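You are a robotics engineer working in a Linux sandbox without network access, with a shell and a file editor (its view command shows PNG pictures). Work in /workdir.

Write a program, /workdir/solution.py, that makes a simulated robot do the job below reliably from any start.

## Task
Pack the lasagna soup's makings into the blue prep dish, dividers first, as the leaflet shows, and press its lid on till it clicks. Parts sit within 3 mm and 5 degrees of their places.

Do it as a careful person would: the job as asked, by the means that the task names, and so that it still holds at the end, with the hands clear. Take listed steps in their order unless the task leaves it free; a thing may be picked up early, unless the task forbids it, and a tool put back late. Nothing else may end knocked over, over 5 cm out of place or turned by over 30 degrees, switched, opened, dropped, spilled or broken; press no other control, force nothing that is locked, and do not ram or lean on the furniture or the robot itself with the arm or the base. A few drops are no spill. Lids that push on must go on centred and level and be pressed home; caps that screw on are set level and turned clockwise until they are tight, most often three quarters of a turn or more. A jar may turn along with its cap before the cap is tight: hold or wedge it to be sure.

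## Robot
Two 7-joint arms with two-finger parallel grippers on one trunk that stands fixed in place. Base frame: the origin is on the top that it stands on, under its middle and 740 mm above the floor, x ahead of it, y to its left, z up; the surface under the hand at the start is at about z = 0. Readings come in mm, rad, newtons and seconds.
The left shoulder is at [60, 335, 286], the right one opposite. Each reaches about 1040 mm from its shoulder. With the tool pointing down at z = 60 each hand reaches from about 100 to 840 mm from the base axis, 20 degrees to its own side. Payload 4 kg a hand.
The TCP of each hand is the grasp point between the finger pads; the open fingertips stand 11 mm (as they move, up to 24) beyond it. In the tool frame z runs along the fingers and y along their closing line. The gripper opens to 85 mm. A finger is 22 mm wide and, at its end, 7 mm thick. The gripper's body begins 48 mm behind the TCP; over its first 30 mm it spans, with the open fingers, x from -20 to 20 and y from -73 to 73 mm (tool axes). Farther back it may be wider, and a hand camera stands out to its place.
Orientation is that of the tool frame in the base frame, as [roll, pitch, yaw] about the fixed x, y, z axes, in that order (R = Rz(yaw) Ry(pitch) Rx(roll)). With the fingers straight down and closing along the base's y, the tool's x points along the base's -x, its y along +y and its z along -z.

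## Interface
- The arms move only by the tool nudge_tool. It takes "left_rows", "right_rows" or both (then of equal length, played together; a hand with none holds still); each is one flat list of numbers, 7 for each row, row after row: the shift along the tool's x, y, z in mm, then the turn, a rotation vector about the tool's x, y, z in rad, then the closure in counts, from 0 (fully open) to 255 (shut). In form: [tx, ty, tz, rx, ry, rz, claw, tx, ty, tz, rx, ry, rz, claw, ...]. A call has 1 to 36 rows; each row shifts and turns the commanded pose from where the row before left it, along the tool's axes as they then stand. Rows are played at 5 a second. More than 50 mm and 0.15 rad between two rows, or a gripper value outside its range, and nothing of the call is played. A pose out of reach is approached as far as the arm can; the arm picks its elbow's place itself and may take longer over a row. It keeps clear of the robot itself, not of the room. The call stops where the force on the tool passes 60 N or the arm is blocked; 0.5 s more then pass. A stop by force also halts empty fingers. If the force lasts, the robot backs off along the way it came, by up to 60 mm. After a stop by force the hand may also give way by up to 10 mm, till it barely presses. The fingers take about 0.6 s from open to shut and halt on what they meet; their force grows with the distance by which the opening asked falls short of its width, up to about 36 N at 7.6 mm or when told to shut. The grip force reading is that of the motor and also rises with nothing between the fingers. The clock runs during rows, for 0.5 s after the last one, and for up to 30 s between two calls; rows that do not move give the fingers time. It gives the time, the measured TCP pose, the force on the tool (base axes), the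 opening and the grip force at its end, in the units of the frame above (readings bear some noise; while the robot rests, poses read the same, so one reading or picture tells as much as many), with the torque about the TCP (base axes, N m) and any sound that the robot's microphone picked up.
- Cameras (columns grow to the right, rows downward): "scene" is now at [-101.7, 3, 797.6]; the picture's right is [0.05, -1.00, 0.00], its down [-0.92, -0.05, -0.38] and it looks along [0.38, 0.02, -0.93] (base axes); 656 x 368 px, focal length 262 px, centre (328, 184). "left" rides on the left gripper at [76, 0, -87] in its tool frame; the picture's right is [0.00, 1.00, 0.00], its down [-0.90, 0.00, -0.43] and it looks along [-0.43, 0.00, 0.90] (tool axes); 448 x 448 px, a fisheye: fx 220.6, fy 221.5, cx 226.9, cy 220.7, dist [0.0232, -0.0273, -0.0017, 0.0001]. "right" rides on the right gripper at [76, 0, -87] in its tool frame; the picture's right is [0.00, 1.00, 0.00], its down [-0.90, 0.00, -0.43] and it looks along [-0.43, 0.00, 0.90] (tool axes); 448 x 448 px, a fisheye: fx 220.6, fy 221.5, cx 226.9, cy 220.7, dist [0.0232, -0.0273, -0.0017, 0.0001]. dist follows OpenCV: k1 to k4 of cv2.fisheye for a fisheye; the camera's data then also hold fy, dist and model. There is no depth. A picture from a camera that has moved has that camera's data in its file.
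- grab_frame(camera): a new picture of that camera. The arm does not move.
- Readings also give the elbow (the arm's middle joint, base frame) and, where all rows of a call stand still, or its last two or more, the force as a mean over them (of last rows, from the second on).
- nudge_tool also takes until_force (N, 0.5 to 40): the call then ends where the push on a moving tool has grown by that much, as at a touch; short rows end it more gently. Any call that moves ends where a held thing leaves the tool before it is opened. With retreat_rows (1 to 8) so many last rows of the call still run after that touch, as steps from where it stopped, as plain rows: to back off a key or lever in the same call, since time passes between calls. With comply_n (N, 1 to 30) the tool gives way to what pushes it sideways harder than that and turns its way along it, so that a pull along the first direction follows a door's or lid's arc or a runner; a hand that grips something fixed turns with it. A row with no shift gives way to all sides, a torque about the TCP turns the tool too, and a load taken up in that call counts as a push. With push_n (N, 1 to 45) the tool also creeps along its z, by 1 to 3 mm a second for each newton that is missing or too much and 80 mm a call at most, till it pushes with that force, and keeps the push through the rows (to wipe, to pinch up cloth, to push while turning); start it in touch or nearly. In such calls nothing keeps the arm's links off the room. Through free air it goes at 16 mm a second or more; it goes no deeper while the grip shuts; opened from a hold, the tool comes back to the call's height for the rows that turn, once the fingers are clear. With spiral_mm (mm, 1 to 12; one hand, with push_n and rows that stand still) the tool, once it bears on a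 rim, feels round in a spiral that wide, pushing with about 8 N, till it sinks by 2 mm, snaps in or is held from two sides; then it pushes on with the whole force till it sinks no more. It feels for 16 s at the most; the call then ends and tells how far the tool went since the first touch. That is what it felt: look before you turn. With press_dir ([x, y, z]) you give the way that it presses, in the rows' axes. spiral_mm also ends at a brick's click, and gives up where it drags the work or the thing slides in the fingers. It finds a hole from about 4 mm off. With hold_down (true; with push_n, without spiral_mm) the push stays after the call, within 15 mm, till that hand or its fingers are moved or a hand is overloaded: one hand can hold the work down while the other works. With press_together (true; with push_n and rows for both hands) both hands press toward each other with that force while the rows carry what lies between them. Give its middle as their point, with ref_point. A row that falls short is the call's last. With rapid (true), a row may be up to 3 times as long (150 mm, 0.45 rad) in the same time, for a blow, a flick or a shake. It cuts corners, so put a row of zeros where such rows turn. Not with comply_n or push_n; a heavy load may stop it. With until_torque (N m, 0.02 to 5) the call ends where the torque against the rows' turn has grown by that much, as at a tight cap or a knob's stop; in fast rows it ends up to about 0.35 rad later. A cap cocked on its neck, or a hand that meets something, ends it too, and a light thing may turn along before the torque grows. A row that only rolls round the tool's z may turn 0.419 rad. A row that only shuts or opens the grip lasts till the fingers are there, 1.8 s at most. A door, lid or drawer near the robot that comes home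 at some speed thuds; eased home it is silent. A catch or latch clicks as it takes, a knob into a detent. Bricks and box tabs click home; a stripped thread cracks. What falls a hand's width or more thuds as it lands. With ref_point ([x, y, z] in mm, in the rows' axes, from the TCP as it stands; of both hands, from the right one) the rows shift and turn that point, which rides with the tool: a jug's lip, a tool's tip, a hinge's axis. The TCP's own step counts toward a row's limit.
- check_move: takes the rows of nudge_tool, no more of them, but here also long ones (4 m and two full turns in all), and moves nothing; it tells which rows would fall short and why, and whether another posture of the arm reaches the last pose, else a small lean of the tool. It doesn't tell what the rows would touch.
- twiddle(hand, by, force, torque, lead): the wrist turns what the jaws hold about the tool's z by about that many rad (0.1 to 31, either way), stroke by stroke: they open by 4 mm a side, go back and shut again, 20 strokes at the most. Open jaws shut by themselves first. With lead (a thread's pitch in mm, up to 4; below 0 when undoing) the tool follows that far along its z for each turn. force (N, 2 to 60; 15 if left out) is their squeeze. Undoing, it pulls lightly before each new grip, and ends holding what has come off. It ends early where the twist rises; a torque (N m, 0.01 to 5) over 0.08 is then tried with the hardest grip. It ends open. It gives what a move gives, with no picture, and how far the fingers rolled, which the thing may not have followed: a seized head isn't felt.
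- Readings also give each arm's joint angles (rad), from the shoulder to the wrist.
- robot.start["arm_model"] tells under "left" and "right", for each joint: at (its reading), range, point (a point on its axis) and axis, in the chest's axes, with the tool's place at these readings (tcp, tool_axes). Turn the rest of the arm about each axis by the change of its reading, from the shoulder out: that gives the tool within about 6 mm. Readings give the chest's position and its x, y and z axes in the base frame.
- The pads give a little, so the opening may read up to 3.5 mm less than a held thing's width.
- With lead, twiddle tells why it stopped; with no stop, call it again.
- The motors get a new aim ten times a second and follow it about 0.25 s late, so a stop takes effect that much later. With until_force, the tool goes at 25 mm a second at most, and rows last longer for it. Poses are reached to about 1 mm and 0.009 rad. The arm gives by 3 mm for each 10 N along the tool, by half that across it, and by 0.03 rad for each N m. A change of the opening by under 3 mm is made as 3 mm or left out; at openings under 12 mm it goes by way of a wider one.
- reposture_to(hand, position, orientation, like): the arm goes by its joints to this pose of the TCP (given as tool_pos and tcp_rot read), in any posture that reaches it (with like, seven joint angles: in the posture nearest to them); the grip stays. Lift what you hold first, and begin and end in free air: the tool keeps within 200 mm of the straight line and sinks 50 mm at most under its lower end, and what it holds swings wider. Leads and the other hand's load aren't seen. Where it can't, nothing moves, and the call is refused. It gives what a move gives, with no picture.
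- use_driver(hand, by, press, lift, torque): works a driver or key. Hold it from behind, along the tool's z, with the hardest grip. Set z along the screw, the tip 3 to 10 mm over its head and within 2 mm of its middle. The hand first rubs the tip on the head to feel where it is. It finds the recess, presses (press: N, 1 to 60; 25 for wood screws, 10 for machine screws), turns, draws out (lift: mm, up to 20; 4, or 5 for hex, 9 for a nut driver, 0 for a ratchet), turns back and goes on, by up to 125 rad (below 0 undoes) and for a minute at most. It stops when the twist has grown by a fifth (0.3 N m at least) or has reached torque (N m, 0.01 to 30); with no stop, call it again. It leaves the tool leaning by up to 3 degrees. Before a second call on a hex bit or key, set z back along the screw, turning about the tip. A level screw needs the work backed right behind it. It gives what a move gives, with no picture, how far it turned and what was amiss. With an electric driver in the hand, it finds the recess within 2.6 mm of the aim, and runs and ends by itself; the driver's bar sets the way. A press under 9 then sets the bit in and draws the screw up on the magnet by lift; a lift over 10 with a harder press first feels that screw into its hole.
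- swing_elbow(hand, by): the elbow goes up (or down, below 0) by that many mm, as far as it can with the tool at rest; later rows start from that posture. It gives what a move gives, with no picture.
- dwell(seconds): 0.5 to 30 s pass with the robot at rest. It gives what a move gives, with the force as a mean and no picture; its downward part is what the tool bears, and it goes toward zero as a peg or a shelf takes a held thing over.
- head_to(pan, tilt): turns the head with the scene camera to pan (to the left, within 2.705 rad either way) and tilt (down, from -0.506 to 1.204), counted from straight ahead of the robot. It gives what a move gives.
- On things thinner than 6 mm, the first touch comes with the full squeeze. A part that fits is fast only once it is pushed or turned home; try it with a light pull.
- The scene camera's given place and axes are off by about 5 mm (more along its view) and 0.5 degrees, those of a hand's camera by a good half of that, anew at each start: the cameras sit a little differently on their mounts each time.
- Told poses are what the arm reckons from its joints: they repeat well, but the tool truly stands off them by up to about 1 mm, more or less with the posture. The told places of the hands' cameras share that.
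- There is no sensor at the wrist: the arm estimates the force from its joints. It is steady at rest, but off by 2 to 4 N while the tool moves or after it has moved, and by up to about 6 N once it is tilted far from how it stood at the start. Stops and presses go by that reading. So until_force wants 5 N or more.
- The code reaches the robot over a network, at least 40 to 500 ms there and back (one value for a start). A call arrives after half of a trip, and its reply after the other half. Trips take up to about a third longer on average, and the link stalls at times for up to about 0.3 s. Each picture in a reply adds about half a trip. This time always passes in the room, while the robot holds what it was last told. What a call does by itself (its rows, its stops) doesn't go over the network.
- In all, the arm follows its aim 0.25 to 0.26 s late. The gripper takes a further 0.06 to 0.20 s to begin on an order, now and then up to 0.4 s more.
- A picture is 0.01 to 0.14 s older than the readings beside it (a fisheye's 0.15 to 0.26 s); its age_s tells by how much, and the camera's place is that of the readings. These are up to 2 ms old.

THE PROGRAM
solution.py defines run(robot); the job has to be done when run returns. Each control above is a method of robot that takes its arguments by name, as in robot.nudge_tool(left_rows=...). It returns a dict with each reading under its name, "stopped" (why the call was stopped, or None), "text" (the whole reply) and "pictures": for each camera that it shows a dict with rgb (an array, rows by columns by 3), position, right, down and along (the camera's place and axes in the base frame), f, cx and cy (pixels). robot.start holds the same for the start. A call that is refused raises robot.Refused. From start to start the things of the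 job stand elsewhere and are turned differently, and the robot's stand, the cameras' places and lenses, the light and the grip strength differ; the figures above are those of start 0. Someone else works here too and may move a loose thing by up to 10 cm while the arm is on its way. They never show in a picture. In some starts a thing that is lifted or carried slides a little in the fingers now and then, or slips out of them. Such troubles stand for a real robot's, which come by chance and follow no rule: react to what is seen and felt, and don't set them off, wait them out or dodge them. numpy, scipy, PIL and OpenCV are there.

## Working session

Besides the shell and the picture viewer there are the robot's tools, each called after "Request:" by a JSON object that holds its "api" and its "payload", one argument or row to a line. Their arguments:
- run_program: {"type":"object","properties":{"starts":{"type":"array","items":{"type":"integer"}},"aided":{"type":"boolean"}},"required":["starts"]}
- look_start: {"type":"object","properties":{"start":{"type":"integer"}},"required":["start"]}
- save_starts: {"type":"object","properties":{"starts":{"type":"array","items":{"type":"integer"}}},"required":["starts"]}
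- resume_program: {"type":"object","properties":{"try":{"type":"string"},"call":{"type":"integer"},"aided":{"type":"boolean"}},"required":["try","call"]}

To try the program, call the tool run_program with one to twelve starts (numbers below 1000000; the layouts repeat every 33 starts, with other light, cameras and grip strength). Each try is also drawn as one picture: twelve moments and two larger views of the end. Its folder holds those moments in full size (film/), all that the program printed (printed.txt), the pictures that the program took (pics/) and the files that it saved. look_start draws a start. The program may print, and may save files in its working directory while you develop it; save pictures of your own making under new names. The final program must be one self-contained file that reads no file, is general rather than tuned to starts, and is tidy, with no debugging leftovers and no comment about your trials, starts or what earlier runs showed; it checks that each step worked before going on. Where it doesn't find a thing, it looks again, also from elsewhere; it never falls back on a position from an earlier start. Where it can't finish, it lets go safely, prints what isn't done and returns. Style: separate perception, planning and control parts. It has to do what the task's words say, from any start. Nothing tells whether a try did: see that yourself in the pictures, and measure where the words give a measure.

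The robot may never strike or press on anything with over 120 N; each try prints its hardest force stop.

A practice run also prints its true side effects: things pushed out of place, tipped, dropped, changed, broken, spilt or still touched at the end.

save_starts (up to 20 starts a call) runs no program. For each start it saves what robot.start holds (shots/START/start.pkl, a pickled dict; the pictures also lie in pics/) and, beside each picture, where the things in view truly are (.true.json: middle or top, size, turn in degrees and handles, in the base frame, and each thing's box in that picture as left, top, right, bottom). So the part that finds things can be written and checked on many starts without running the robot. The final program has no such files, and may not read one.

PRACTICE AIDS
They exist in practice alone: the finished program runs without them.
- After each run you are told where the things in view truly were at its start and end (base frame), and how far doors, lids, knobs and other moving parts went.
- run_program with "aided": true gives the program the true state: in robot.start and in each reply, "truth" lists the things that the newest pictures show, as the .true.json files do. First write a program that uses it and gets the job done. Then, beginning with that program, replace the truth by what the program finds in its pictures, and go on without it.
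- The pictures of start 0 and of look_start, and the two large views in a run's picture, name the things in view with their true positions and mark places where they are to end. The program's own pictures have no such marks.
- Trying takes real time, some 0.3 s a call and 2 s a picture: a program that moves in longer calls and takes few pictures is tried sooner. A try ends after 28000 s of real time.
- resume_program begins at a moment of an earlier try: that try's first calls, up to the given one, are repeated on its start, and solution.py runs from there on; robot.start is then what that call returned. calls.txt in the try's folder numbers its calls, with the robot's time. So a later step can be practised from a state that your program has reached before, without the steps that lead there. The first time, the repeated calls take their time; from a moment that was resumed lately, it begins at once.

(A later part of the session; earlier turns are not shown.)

View /workdir/view/a.png

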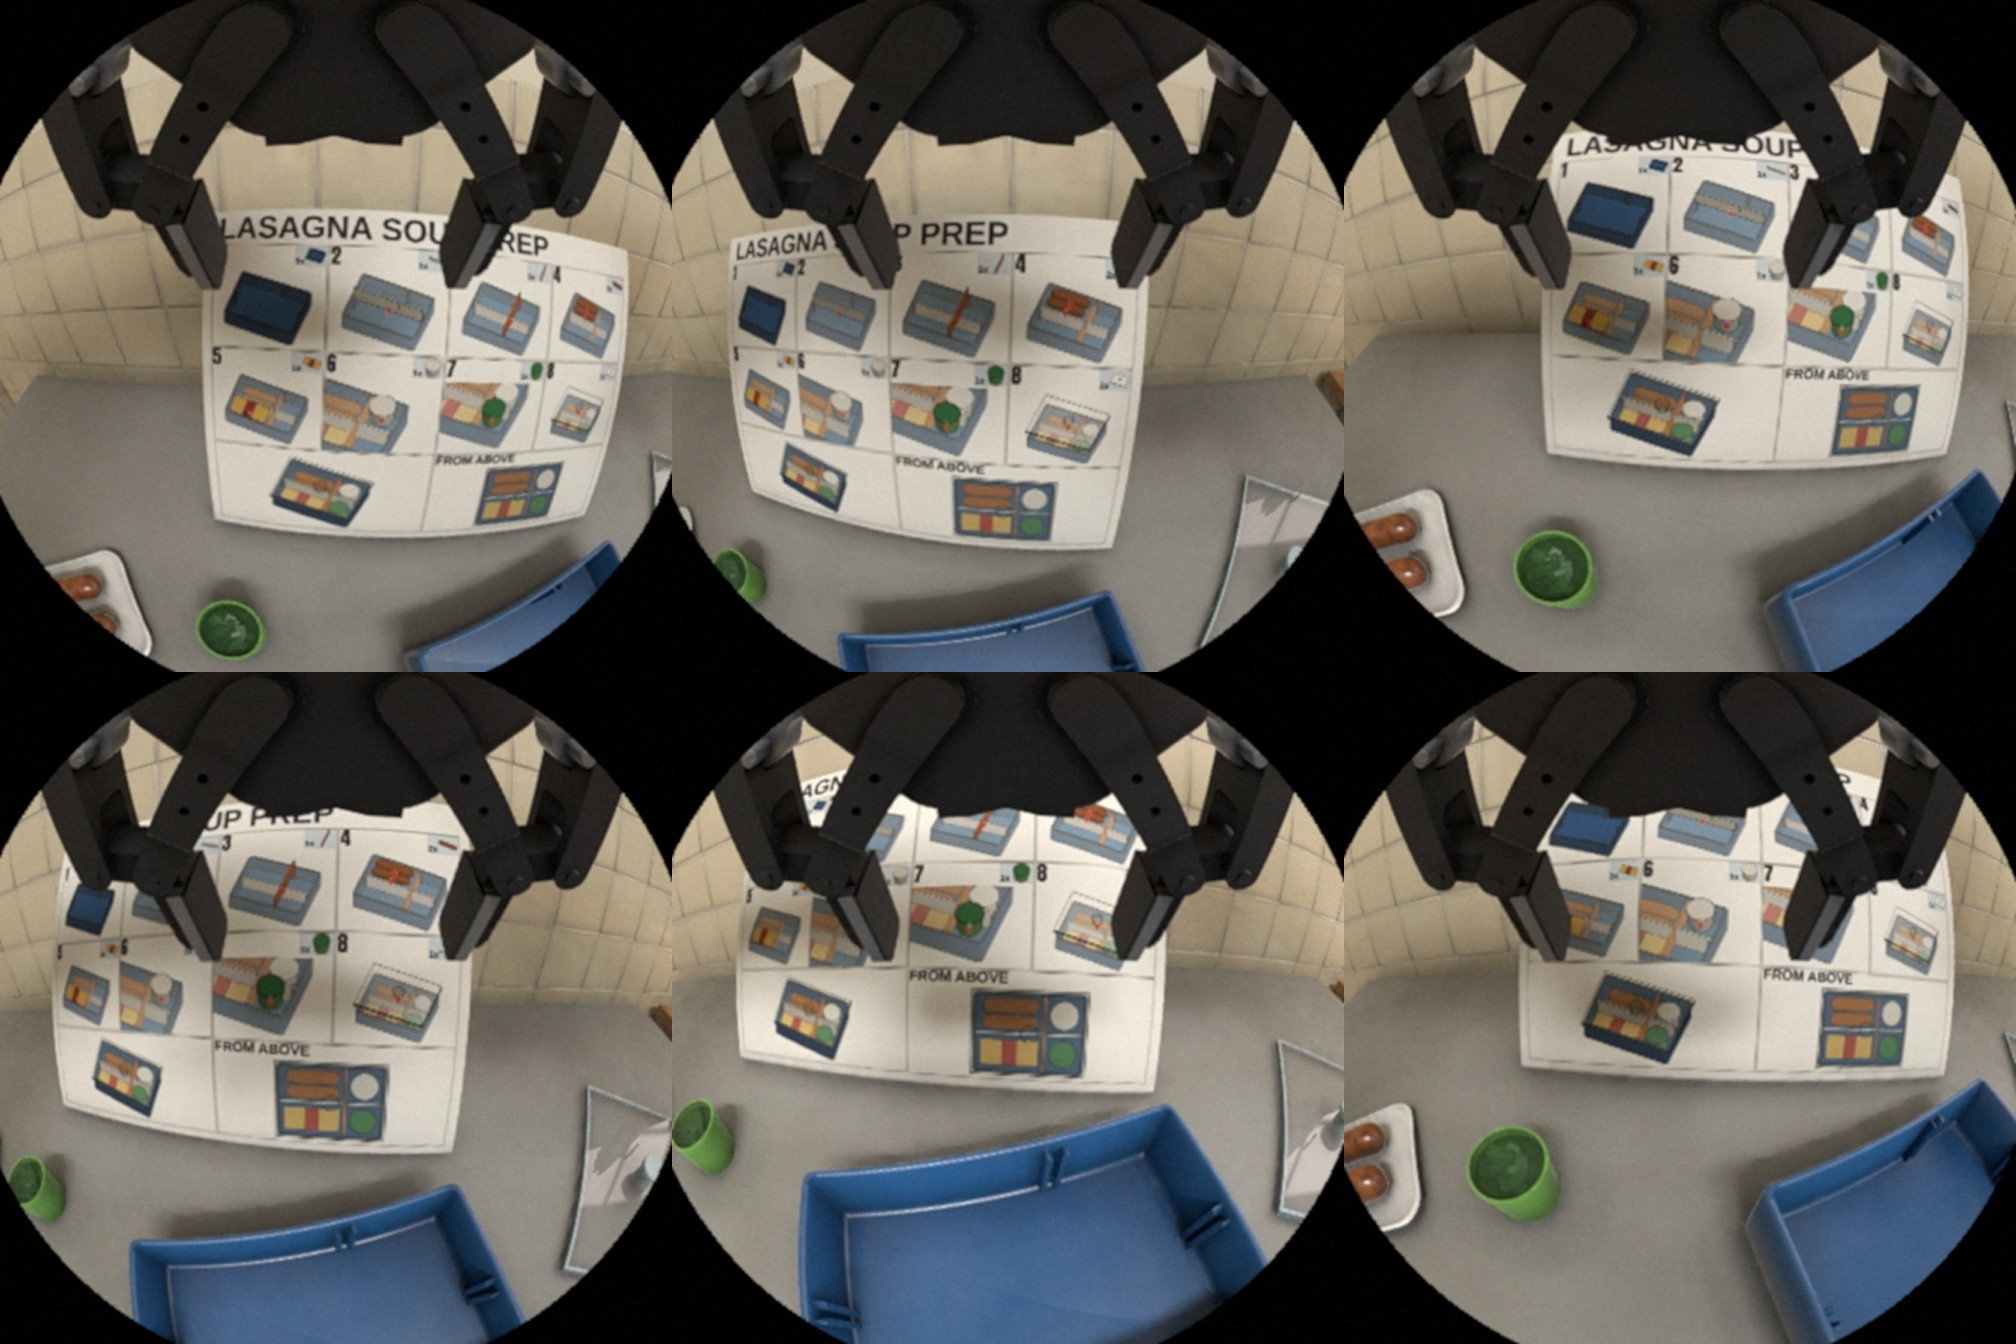

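View /workdir/runs/004_start0/film.png

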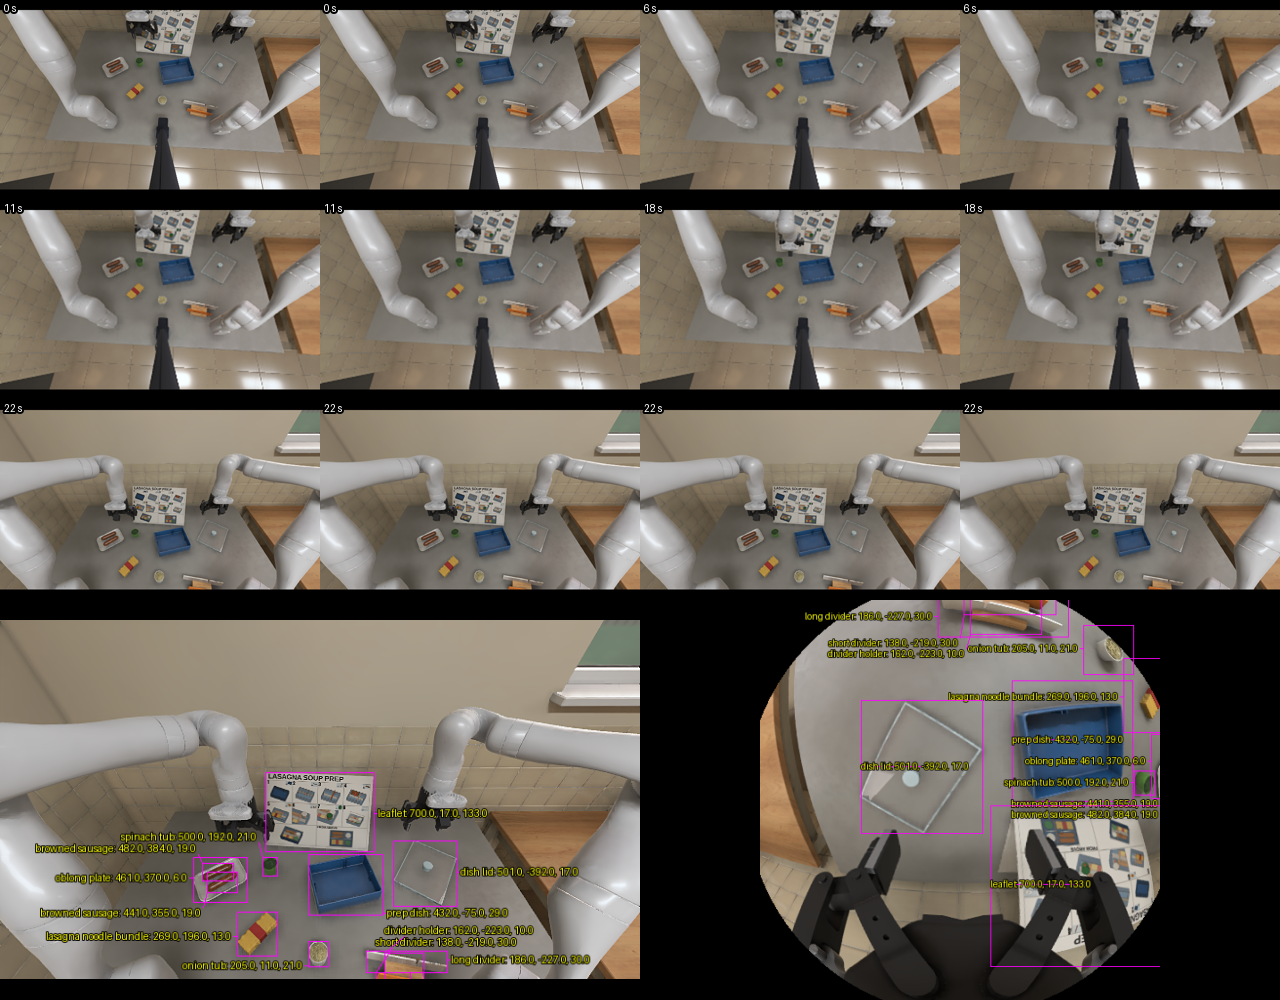

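```bash
cd /workdir; mkdir -p dev; cat > dev/explore_base.py <<'EOF'
import numpy as np, pickle
from scipy.spatial.transform import Rotation as Rot

def pose(r, h):
    return np.array(r[h+'_tool_pos'],float), Rot.from_euler('xyz', r[h+'_tcp_rot']).as_matrix()

def rows_to(p0,R0,p1,R1,claw,step=40,astep=0.13):
    rv=Rot.from_matrix(R0.T@R1).as_rotvec()
    n=max(1,int(np.ceil(np.linalg.norm(p1-p0)/step)),int(np.ceil(np.linalg.norm(rv)/astep)))
    out=[];R=R0
    for i in range(n):
        d=R.T@((p1-p0)/n)
        out.append([*d,*(rv/n),claw]); R=R@Rot.from_rotvec(rv/n).as_matrix()
    return out
def down(yaw,pitch=0):
    return Rot.from_euler('z',yaw).as_matrix()@Rot.from_euler('y',-pitch).as_matrix()@np.diag([-1.,1,-1])
class B:
    def __init__(s,robot):
        s.robot=robot; s.r=robot.start; s.n=0; s.log=[]
        s.T={}
        for t in robot.start.get('truth',[]):
            s.T[t['name']+('2' if t['name'] in s.T else '')]=t
    def go(s,h,p,R,claw=0,step=40,**kw):
        p0,R0=pose(s.r,h)
        rows=rows_to(p0,R0,np.array(p,float),R,claw,step)+[[0,0,0,0,0,0,claw]]*2
        while rows:
            s.r=s.robot.nudge_tool(**{h+'_rows':[float(x) for r in rows[:36] for x in r]},**kw); rows=rows[36:]
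        p1,R1=pose(s.r,h)
        print(h,np.round(p,1),'err',np.round(p1-p,1),np.round(Rot.from_matrix(R1@R.T).as_rotvec(),3),s.r['stopped'],s.r[h+'_contact_force'],s.r[h+'_finger_gap'],s.r['time_s'])
    def cam_at(s,h,c,R,claw=0):
        s.go(h,np.array(c)-R@np.array([76,0,-87.]),R,claw)
    def snap(s,c,name):
        r=s.robot.grab_frame(camera=c)
        s.log.append((name,r))
    def frame(s,name):
        t=s.T[name]; a=np.radians(t['yaw']); c=np.array([*t['centre'][:2],0.])
        R=Rot.from_euler('z',a).as_matrix()
        return (lambda *v: c+R@np.array(v,float)), a
    def save(s): pickle.dump(s.log,open('log.pkl','wb'))
EOF
cat dev/explore_base.py > solution.py; cat >> solution.py <<'EOF'
def run(robot):
    b=B(robot)
    F,a=b.frame('leaflet'); ya=a+np.pi/2
    b.go('left',[400,350,300],down(0))
    h='right'
    tilt=np.radians(60); up=np.array([0,np.cos(tilt),np.sin(tilt)]); nrm=np.array([0,-np.sin(tilt),np.cos(tilt)])
    def at(u,v,d): return F(*(np.array([u,-96.5,0])+v*up+d*nrm))
    b.go(h,at(100,130,120),down(ya,0.8)); b.snap(h,'leaf')
    for u,v,d,pit in ((100,120,50,0.8),(105,110,30,0.8),(90,115,25,1.0),(115,105,25,1.0),(100,100,22,0.9),(80,125,22,1.1),(120,130,22,1.1),(100,135,22,1.2),
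                      (-100,120,25,0.9),(-150,210,25,0.9),(-50,210,25,0.9),(50,210,25,0.9),(150,210,25,0.9),(150,290,25,0.9),(50,290,25,0.9),(-50,290,25,0.9),(-150,290,25,0.9)):
        b.go(h,at(u,v,d),down(ya,pit)); b.snap(h,'leaf')
    b.go(h,at(0,250,150),down(ya,0.7)); b.snap(h,'leaf')
    b.save()
EOF
```

```text
(no output)
```

Request:
{"api": "run_program", "payload": {
  "starts": [12],
  "aided": true
}}

```text
start 12: the program ran to its end; ended at 41 s after 39 calls; force stops 0; side effects: none; picture: runs/005_start12/film.png
truly, at the start (base frame, mm): prep dish middle [147.0, 74.0, 29.0], turned -87.0 degrees; long divider middle [251.0, -328.0, 30.0], turned -117.0 degrees; short divider middle [209.0, -306.0, 30.0], turned -117.0 degrees; browned sausage middle [438.0, 357.0, 19.0], turned -121.0 degrees; browned sausage middle [480.0, 329.0, 19.0], turned -126.0 degrees; lasagna noodle bundle middle [147.0, 428.0, 13.0], turned 163.0 degrees; onion tub middle [382.0, 76.0, 21.0], turned -4.0 degrees; spinach tub middle [245.0, 259.0, 21.0], turned 109.0 degrees; dish lid middle [481.0, -363.0, 17.0], turned 9.0 degrees; leaflet middle [614.0, 2.0, 133.0], turned -93.0 degrees; oblong plate middle [459.0, 343.0, 6.0], turned -124.0 degrees; divider holder middle [230.0, -317.0, 10.0], turned -117.0 degrees
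truly, at the end (base frame, mm): prep dish middle [147.0, 74.0, 29.0], turned -87.0 degrees; long divider middle [251.0, -328.0, 30.0], turned -117.0 degrees; short divider middle [209.0, -306.0, 30.0], turned -117.0 degrees; browned sausage middle [438.0, 357.0, 19.0], turned -121.0 degrees; browned sausage middle [480.0, 329.0, 19.0], turned -126.0 degrees; lasagna noodle bundle middle [147.0, 428.0, 13.0], turned 163.0 degrees; onion tub middle [382.0, 76.0, 21.0], turned -4.0 degrees; spinach tub middle [245.0, 259.0, 21.0], turned 109.0 degrees; dish lid middle [481.0, -363.0, 17.0], turned 9.0 degrees; leaflet middle [614.0, 2.0, 133.0], turned -93.0 degrees; oblong plate middle [459.0, 343.0, 6.0], turned -124.0 degrees
left [400 350 300] err [-0.1 -0.1  0.4] [-0.001  0.    -0.   ] None [1.7, -1.1, -1.1] 85.1 2.4
right [473.5 -90.8 172.6] err [-0.3  0.1 -0.1] [-0.003 -0.001 -0.001] None [0.7, 1.7, 1.7] 85.1 5.6
right [529.1 -93.7 128.9] err [ 0.4 -0.4 -0.7] [-0.002  0.001 -0.003] None [1.6, 2.1, 2.3] 85.1 7.5
right [541.1 -99.3 110.3] err [-0.3  0.4  0. ] [ 0.007 -0.001 -0.002] None [1.4, 2.2, 0.2] 85.1 9.1
right [548.7 -84.7 112.1] err [0.7 0.2 0.2] [-0.004 -0.001  0.008] None [0.7, 3.3, 1.0] 85.1 10.9
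right [ 542.4 -109.4  103.4] err [-0.4 -0.4  0.7] [ 0.004 -0.    -0.003] None [1.9, 2.4, 0.3] 85.1 12.5
right [543.3 -94.4  97.6] err [-0.2 -0.1 -0.7] [-0.007 -0.003 -0.003] None [1.5, 3.3, 1.3] 85.1 14.2
right [556.8 -75.1 119.3] err [0.1 0.2 0.2] [ 0.003  0.002 -0.   ] None [2.4, 3.8, 1.1] 85.1 16.0
right [ 557.2 -115.2  123.6] err [ 0.4 -0.6 -0.2] [ 0.003  0.002 -0.   ] None [0.7, 3.3, 2.0] 85.1 17.8
right [560.8 -95.3 127.9] err [-0.2  1.   0.7] [-0.003  0.001 -0.   ] None [1.0, 1.9, -0.9] 85.1 19.4
right [561.2 104.9 116.4] err [-0.5 -0.3 -0.9] [-0.001  0.     0.003] None [0.0, 2.6, 0.5] 85.1 21.9
right [608.7 152.5 194.4] err [-0.1 -0.9  1. ] [-0.001  0.     0.003] None [0.8, 1.9, -0.9] 85.1 23.9
right [603.5  52.6 194.4] err [-0.5  0.4 -0.7] [ 0.006 -0.002 -0.001] None [2.3, 2.9, 0.5] 85.1 25.9
right [598.3 -47.2 194.4] err [-0.1 -0.1  0.2] [-0.005  0.005 -0.002] None [2.0, 3.2, 1.2] 85.1 27.9
right [ 593.  -147.1  194.4] err [-0.1  0.4 -0.1] [ 0.002 -0.002 -0.002] None [1.8, 4.6, 0.6] 85.1 30.0
right [ 633.  -149.2  263.6] err [0.3 0.3 0.1] [ 0.002 -0.004 -0.002] None [0.7, 2.7, 1.7] 85.1 32.0
right [638.2 -49.3 263.6] err [-1.5 -0.6 -0.5] [-0.003  0.007  0.005] None [2.0, 1.8, 0.1] 85.1 34.1
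right [643.4  50.5 263.6] err [0.3 0.2 0.2] [-0.001 -0.003 -0.001] None [2.0, 1.6, -0.6] 85.1 36.1
right [648.7 150.4 263.6] err [-0.1  0.   0.3] [-0.001 -0.003 -0.001] None [2.3, 2.1, -0.2] 85.1 38.1
right [512.7   7.3 291.5] err [ 0.6 -0.1  0.5] [-0.001  0.002  0.003] None [0.5, 2.0, 1.4] 85.1 40.5
```

```bash
cd /workdir; cat > dev/tk.py <<'EOF'
import numpy as np, cv2, pickle
from scipy.spatial.transform import Rotation as Rot
def proj(p,X):
    X=np.asarray(X,float); d=X-p['position']
    x,y,z=d@p['right'],d@p['down'],d@p['along']
    if p.get('model')=='fisheye':
        r=np.hypot(x,y); th=np.arctan2(r,z); k=p['dist']; t2=th*th
        s=th*(1+t2*(k[0]+t2*(k[1]+t2*(k[2]+t2*k[3]))))/np.maximum(r,1e-9)
        return np.stack([p['cx']+p['f']*x*s,p['cy']+p['fy']*y*s],-1)
    return np.stack([p['cx']+p['f']*x/z,p['cy']+p['f']*y/z],-1)
def ray(p,uv):
    uv=np.asarray(uv,float)
    x=(uv[...,0]-p['cx'])/p['f']; y=(uv[...,1]-p['cy'])/p.get('fy',p['f'])
    if p.get('model')=='fisheye':
        rd=np.hypot(x,y); th=rd.copy(); k=p['dist']
        for _ in range(12):
            t2=th*th; th=rd/(1+t2*(k[0]+t2*(k[1]+t2*(k[2]+t2*k[3]))))
        s=np.sin(th)/np.maximum(rd,1e-9); x,y,z=x*s,y*s,np.cos(th)
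    else: z=np.ones_like(x)
    d=x[...,None]*p['right']+y[...,None]*p['down']+z[...,None]*p['along']
    return d/np.linalg.norm(d,axis=-1,keepdims=True)
def rect(p,o,eu,ev,ur,vr,res):
    u=np.arange(ur[0],ur[1]+1e-6,res); v=np.arange(vr[1],vr[0]-1e-6,-res)
    U,V=np.meshgrid(u,v); X=np.asarray(o)+U[...,None]*np.asarray(eu)+V[...,None]*np.asarray(ev)
    q=proj(p,X).astype(np.float32)
    return cv2.remap(p['rgb'],q[...,0],q[...,1],cv2.INTER_CUBIC)
def save(name,rgb): cv2.imwrite('/workdir/view/'+name+'.png',np.clip(rgb,0,255).astype(np.uint8)[:,:,::-1] if rgb.ndim==3 else np.clip(rgb,0,255).astype(np.uint8))
def grid(ims,n):
    h=max(i.shape[0] for i in ims); w=max(i.shape[1] for i in ims)
    ims=[cv2.copyMakeBorder(i,0,h-i.shape[0],0,w-i.shape[1],0) for i in ims]
    while len(ims)%n: ims.append(np.zeros_like(ims[0]))
    return np.vstack([np.hstack(ims[i:i+n]) for i in range(0,len(ims),n)])
def load(run):
    L=pickle.load(open(f'/workdir/runs/{run}/log.pkl','rb'))
    return L
def pic(r): return list(r['pictures'].values())[0]
def up(im,f): return cv2.resize(im,None,fx=f,fy=f,interpolation=cv2.INTER_CUBIC)
EOF
cd dev; python3 -c "
from tk import *
L=load('005_start12')
print(L[0][1].keys())
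save('a',grid([up(pic(L[i][1])['rgb'][::-1,::-1][150:],1.6) for i in (2,3,4,5,6,8,9,10,11,12,13,14,15,16,17)],3))
"
```

```text
dict_keys(['stopped', 'text', 'taken', 'truth', 'pictures'])
```

View /workdir/view/a.png

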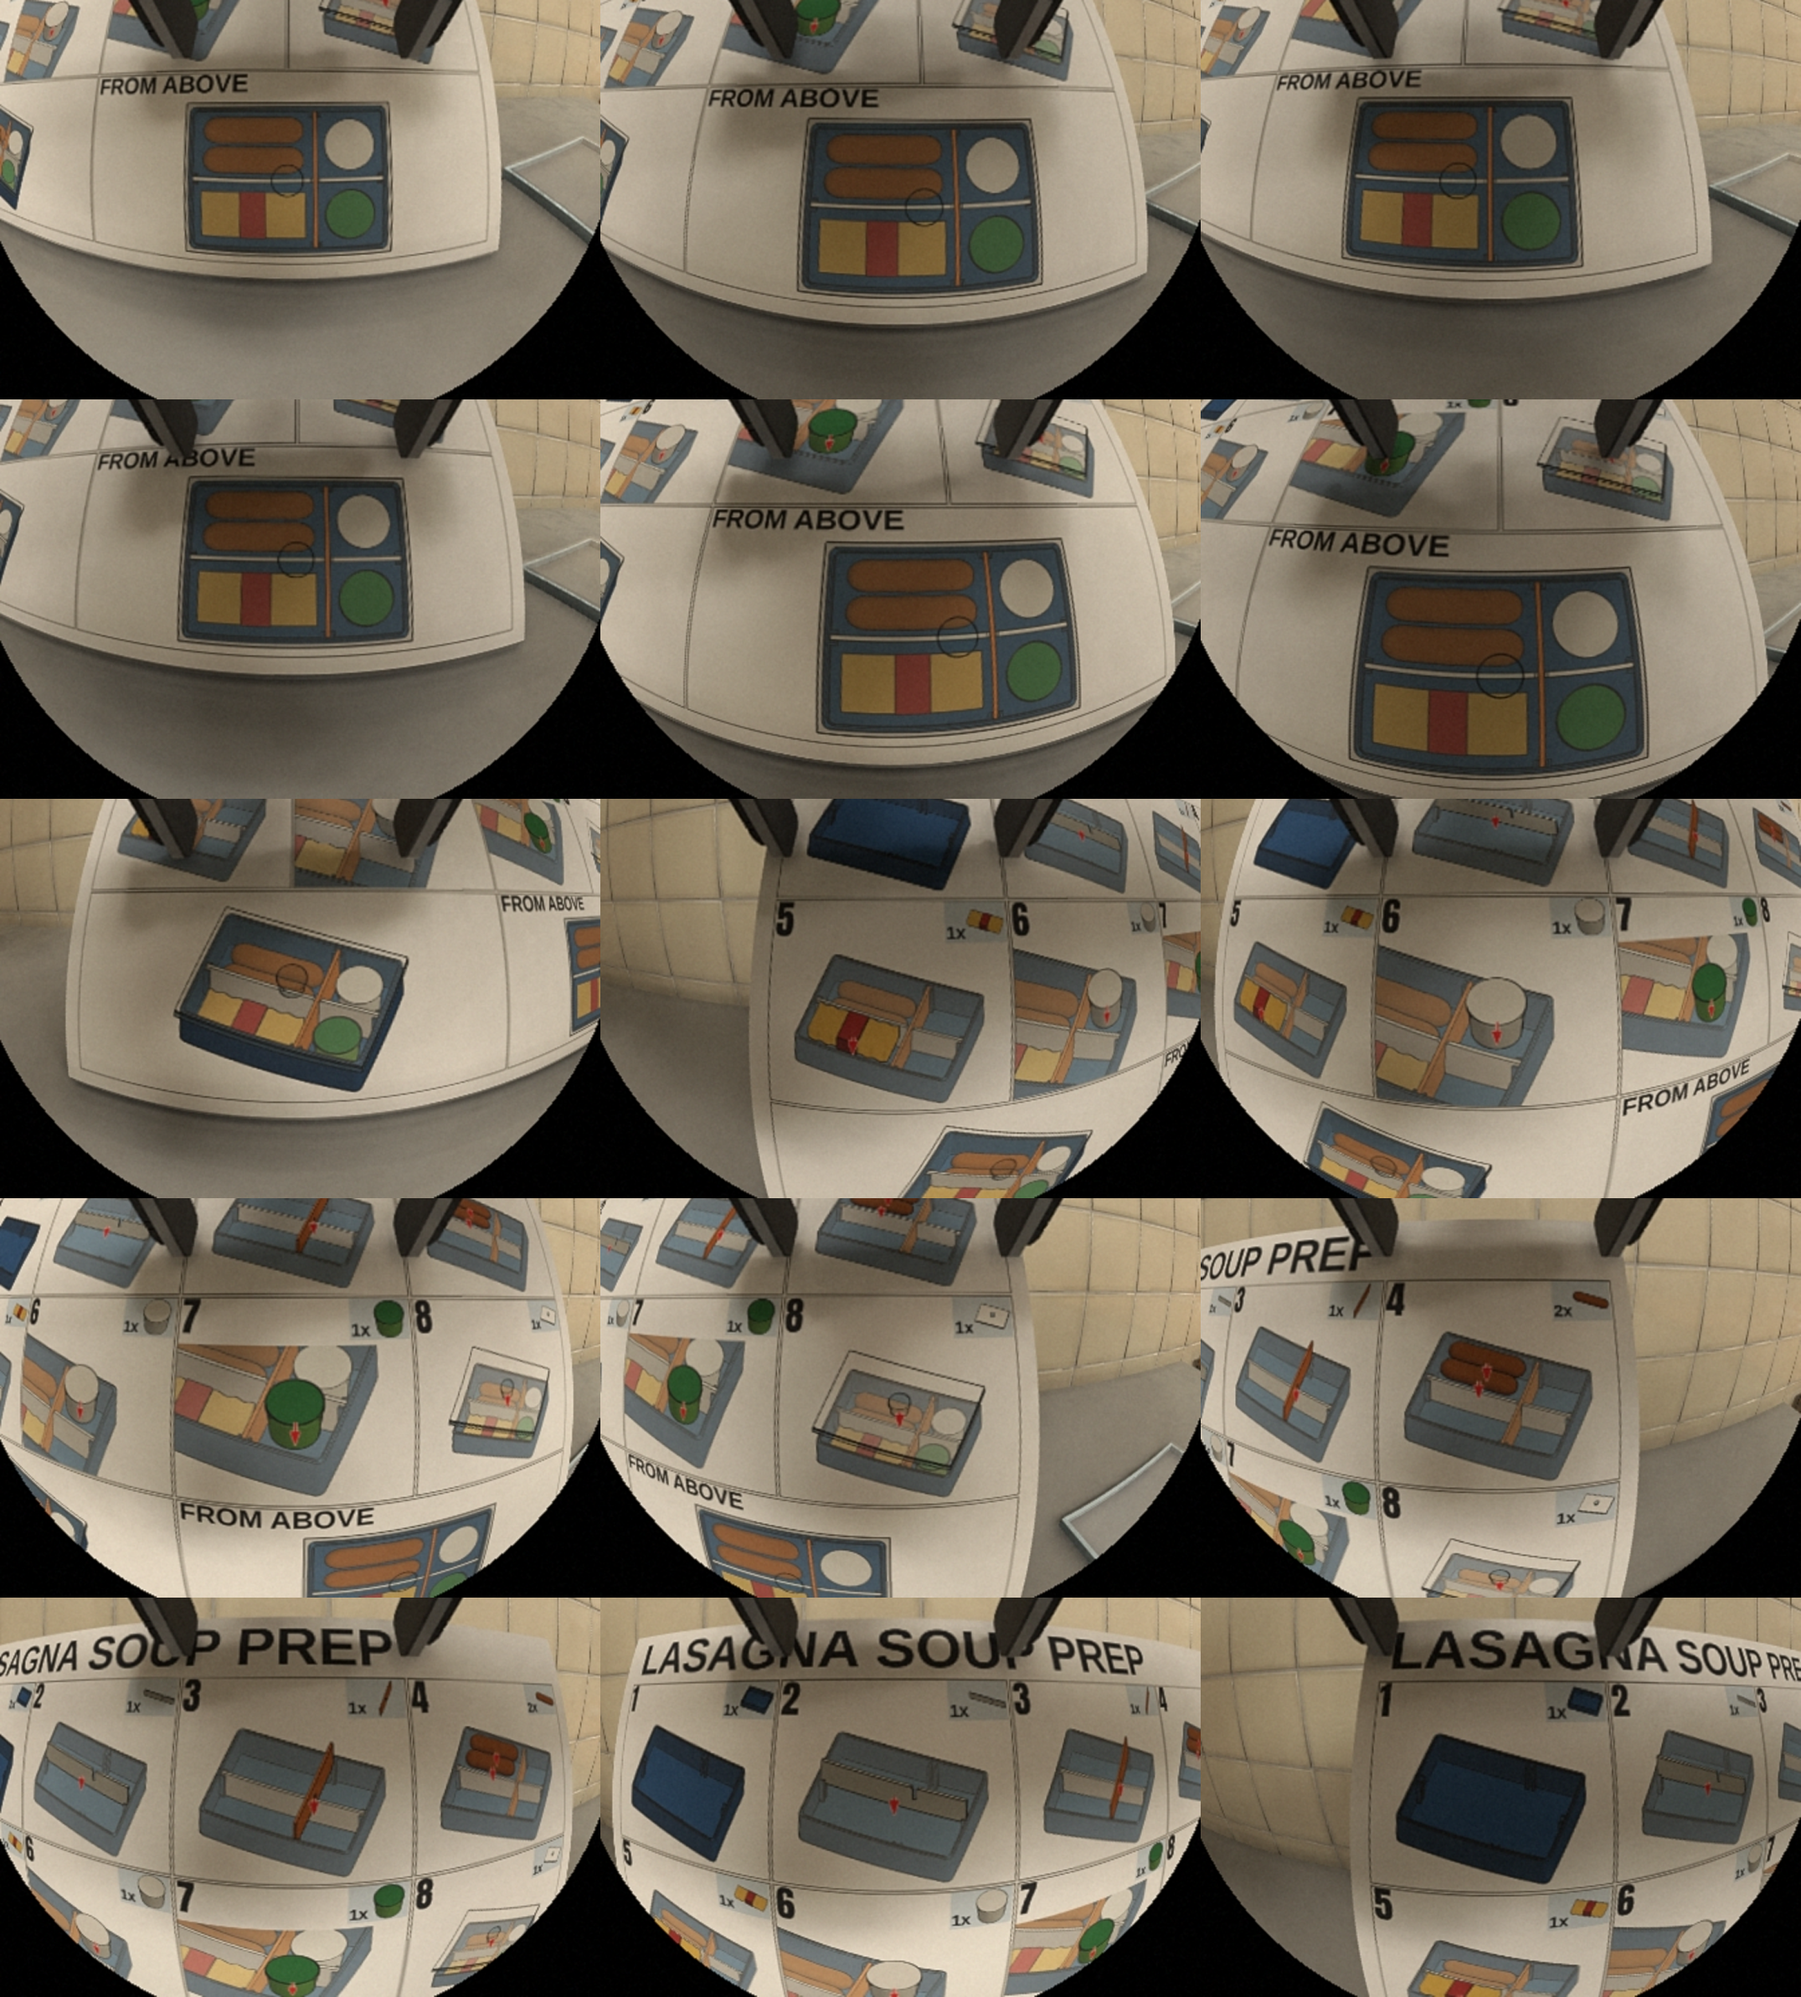

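```bash
cd /workdir/dev; cat > leaf.py <<'EOF'
from tk import *
L=load('005_start12')
a=np.radians(-93); R=Rot.from_euler('z',a).as_matrix(); tilt=np.radians(62)
o=np.array([614,2,0])+R@[0,-96.5,0]; eu=R[:,0]; ev=R@[0,np.cos(tilt),np.sin(tilt)]
ims=[rect(pic(L[i][1]),o,eu,ev,(30,180),(-10,110),0.125) for i in (8,6,7,3,4,5)]
g=[cv2.cvtColor(i,cv2.COLOR_RGB2GRAY).astype(np.float32) for i in ims]
def hp(x): return cv2.GaussianBlur(x,(0,0),2)/cv2.GaussianBlur(x,(0,0),40)
acc=[ims[0].astype(np.float32)]
mask=np.zeros(g[0].shape,np.uint8); mask[200:-130,200:-200]=1
for k in range(1,len(ims)):
    s,_=cv2.phaseCorrelate(hp(g[0]),hp(g[k])); H=np.eye(3,dtype=np.float32); H[:2,2]=s
    for sg in (8,3,1):
        cc,H=cv2.findTransformECC(cv2.GaussianBlur(hp(g[0]),(0,0),sg),cv2.GaussianBlur(hp(g[k]),(0,0),sg),H,cv2.MOTION_HOMOGRAPHY,(3,100,1e-6),mask,1)
    print(cc); acc.append(cv2.warpPerspective(ims[k],H,g[0].shape[::-1],flags=cv2.WARP_INVERSE_MAP|cv2.INTER_CUBIC).astype(np.float32))
m=np.mean(acc,0); np.save('leafmean.npy',m); save('a',m*1.4)
EOF
python3 leaf.py
```

```text
0.9640121104198469
0.965059378889315
0.9573129570514959
0.9455609192060291
0.9405623333467468
```

View /workdir/view/a.png

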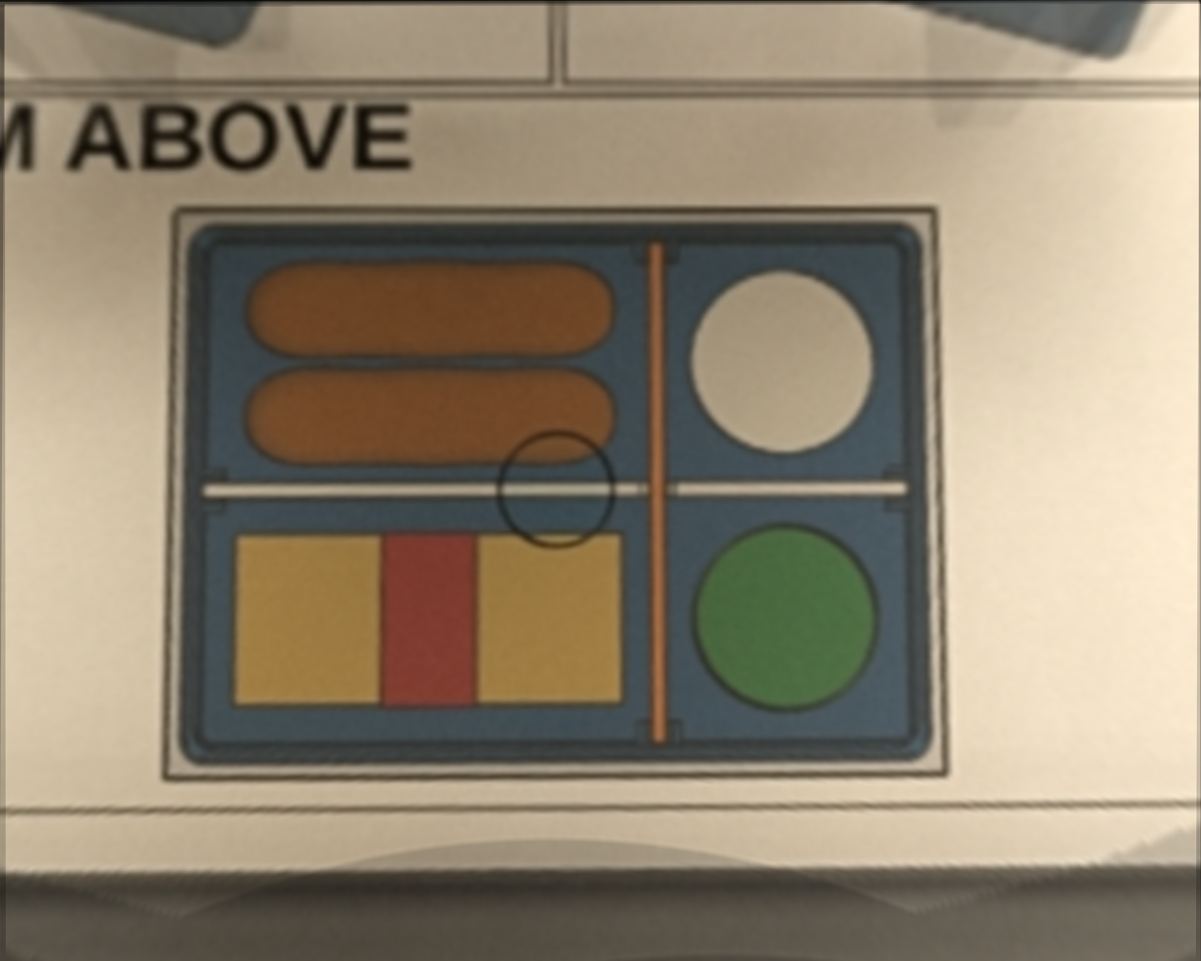

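```bash
cd /workdir/dev; cat > leaf2.py <<'EOF'
from tk import *
m=np.load('leafmean.npy')
src=np.float32([[175,210],[936,208.5],[946.5,772],[165.5,777]])
# refine on the dark outline
from scipy.ndimage import map_coordinates as mc
g=m.mean(2)
lines=[]
for i in range(4):
    a,b=src[i],src[(i+1)%4]; d=(b-a)/np.linalg.norm(b-a); n=np.array([-d[1],d[0]]); P=[]
    for t in np.linspace(.05,.95,60):
        s=np.arange(-6,6.1,.25); q=a+(b-a)*t+s[:,None]*n
        v=mc(g,[q[:,1],q[:,0]],order=3); P.append(q[np.argmin(v)])
    l=cv2.fitLine(np.float32(P),cv2.DIST_HUBER,0,.01,.01).ravel(); lines.append(np.cross([l[2],l[3],1],[l[2]+l[0],l[3]+l[1],1]))
C=np.float32([(lambda x:x[:2]/x[2])(np.cross(lines[i-1],lines[i])) for i in range(4)]); print(C)
S=6; dst=np.float32([[-114.5,-84.5],[114.5,-84.5],[114.5,84.5],[-114.5,84.5]])*S+[125*S,95*S]
w=cv2.warpPerspective(m,cv2.getPerspectiveTransform(C,np.float32(dst)),(250*S,190*S),flags=cv2.INTER_CUBIC)
R,G,B=w[...,0],w[...,1],w[...,2]
t=R+G+B
for name,mask in dict(warm=(R>B*1.25)&(R>45),white=(t>250)&(B>R*.7),green=(G>R*1.2)&(G>B*1.2)).items():
    mask=cv2.morphologyEx(mask.astype(np.uint8),cv2.MORPH_CLOSE,np.ones((9,9)))
    n,lab,st,c=cv2.connectedComponentsWithStats(mask)
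    for i in range(1,n):
        if st[i,4]>5000: 
            x,y,ww,h=st[i,:4]; print(name,'x %.1f..%.1f  y %.1f..%.1f  c %.1f %.1f'%((x-.5)/S-125,(x+ww-.5)/S-125,95-(y+h-.5)/S,95-(y-.5)/S,(x+ww/2-.5)/S-125,95-(y+h/2-.5)/S))
o=np.clip(w*1.6,0,255).astype(np.uint8).copy()
for x in range(-120,121,10):
    for y in range(-90,91,10): cv2.circle(o,((x+125)*S,(95-y)*S),2 if x and y else 3,(255,255,0),-1)
save('a',o)
EOF
python3 leaf2.py
```

```text
[[175.35101 209.63834]
 [933.7453  210.15909]
 [945.0216  773.3051 ]
 [164.88531 778.25714]]
warm x -125.1..124.9  y -94.9..95.1  c -0.1 0.1
warm x 24.6..34.4  y -76.2..75.1  c 29.5 -0.6
warm x -92.6..17.8  y 38.6..68.8  c -37.4 53.7
warm x 41.2..94.1  y 12.2..65.1  c 67.7 38.7
warm x -93.1..17.8  y 6.9..37.2  c -37.7 22.1
warm x -95.9..20.1  y -64.8..-12.1  c -37.9 -38.4
white x -125.1..124.9  y -94.9..95.1  c -0.1 0.1
white x 40.9..94.8  y 11.1..65.1  c 67.8 38.1
white x 35.4..104.6  y -1.9..1.9  c 70.0 0.0
white x -104.4..-18.2  y -1.6..1.4  c -61.3 -0.1
green x 40.8..94.9  y -65.6..-10.9  c 67.8 -38.2
```

View /workdir/view/a.png

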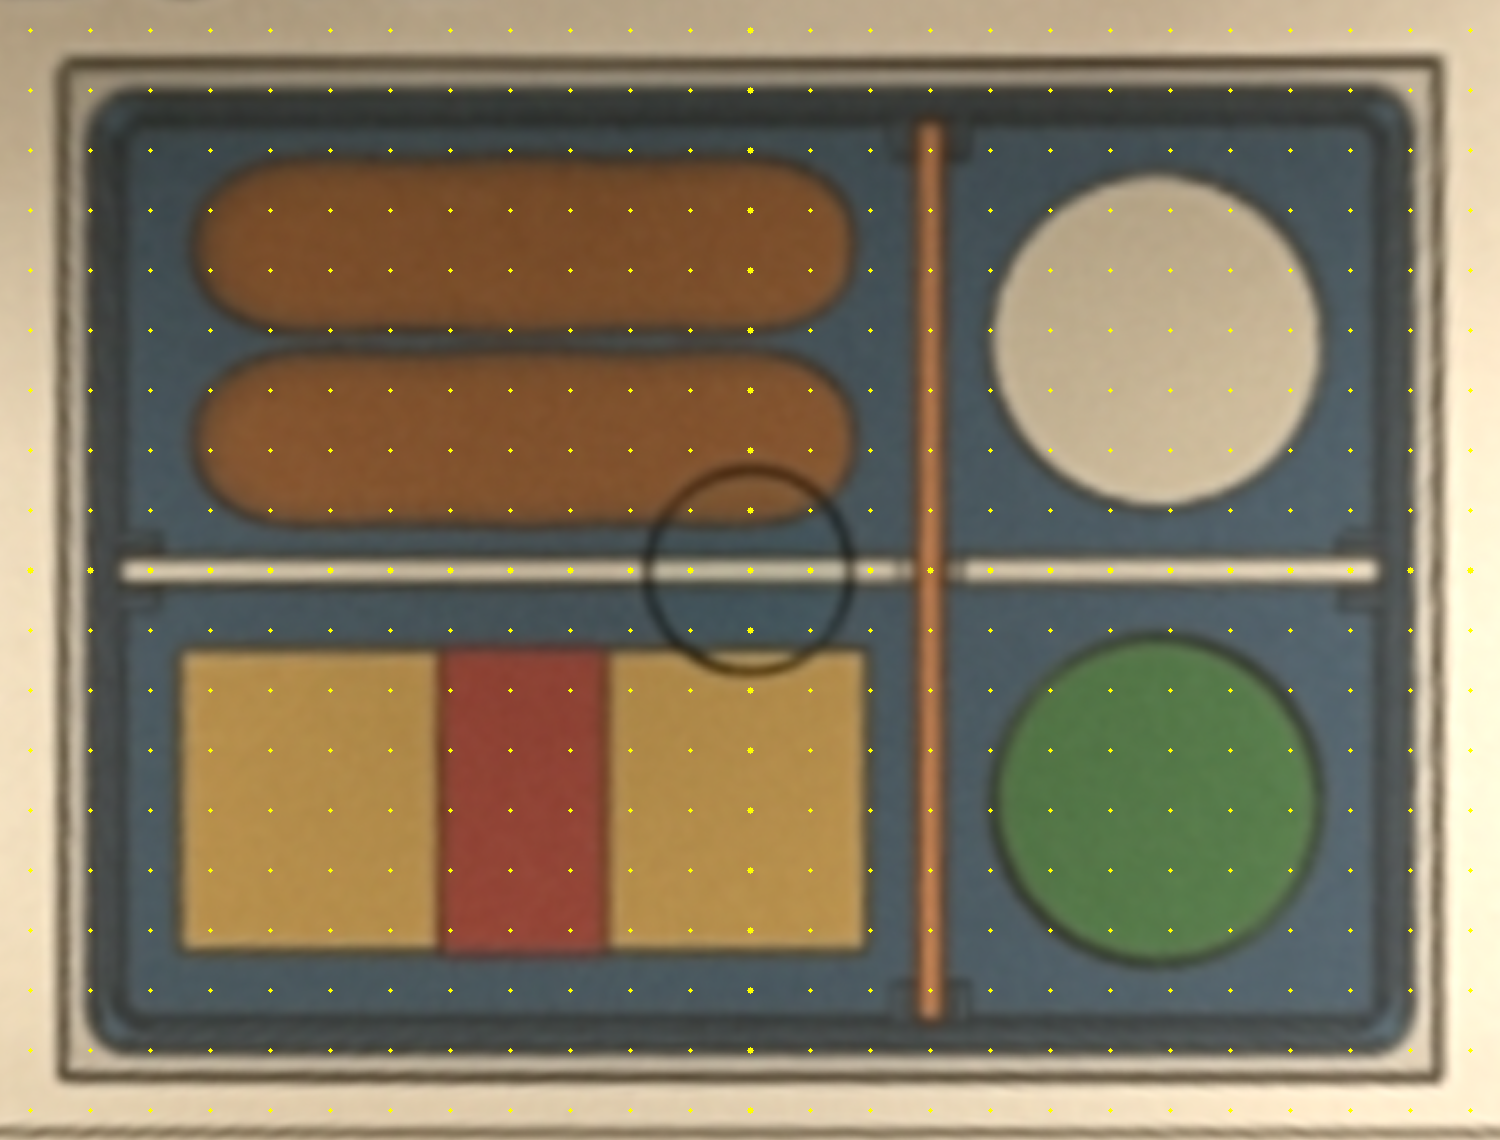

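```bash
cd /workdir; cat dev/explore_base.py > solution.py; cat >> solution.py <<'EOF'
def near(a,ref=0):
    return (a-ref+np.pi)%(2*np.pi)-np.pi+ref
def run(robot):
    b=B(robot)
    b.go('left',[400,400,300],down(0))
    h='right'
    F,a=b.frame('prep dish')
    # dish views
    y0=a+np.pi/2
    for yaw,(x,y,z) in ((y0,(0,0,140)),(y0,(0,40,70)),(y0,(30,20,30)),(y0,(30,45,30)),(y0-1.571,(60,0,30)),(y0-1.571,(-20,0,70)),(y0-1.571,(-20,0,30)),(y0-1.571,(0,0,140))):
        b.go(h,F(x,y,max(z,b.r[h+'_tool_pos'][2] if yaw==y0 else 90)),down(yaw)); b.go(h,F(x,y,z),down(yaw)); b.snap(h,'dish')
    b.go(h,F(0,0,160),down(y0))
    for (x,y,z,p) in ((30,100,90,0.5),(0,0,110,0.8),(90,-30,100,0.9)):
        b.go(h,F(x,y,z),down(y0,p)); b.snap(h,'dish')
    b.go(h,F(0,0,200),down(0))
    # lid
    F,a=b.frame('dish lid'); y0=a+np.pi/2
    for (x,y,z,p,yaw) in ((0,0,140,0,y0),(0,20,50,0,y0),(90,0,30,0,y0),(80,-40,50,0.7,y0),(0,-20,75,0.8,y0),(0,0,140,0,a)):
        b.go(h,F(x,y,z),down(yaw,p)); b.snap(h,'lid')
    b.go(h,F(0,0,200),down(0))
    # dividers, seen from the far side and the ends
    F,a=b.frame('divider holder'); y0=a+np.pi/2
    for (x,y,z,p,yaw) in ((0,40,150,0,y0),(0,60,85,0,y0),(30,100,85,0,y0),(30,30,85,0,y0),(0,0,150,0,a),(0,0,85,0,a),(-40,0,85,0,a),(0,0,150,0,a-1.571),(0,0,85,0.3,a-1.571),(20,30,90,0.7,a-1.571),(0,0,150,0,a-1.571)):
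        b.go(h,F(x,y,z),down(yaw,p)); b.snap(h,'holder')
    b.go(h,[400,-300,250],down(0))
    h='left'
    for nm in ('oblong plate','lasagna noodle bundle','spinach tub','onion tub'):
        F,a=b.frame(nm); c=F(0,0,0)
        yaw=near(2*(a+np.pi/2))/2 if 'tub' not in nm else 0
        d=np.array([np.cos(yaw),np.sin(yaw),0])
        for (f,z,p) in ((30,140,0),(50,65,0),(40,75,0.7),(30,160,0)):
            b.go(h,c+f*d+[0,0,z],down(yaw,p)); b.snap(h,nm)
    b.save()
EOF
```

```text
(no output)
```

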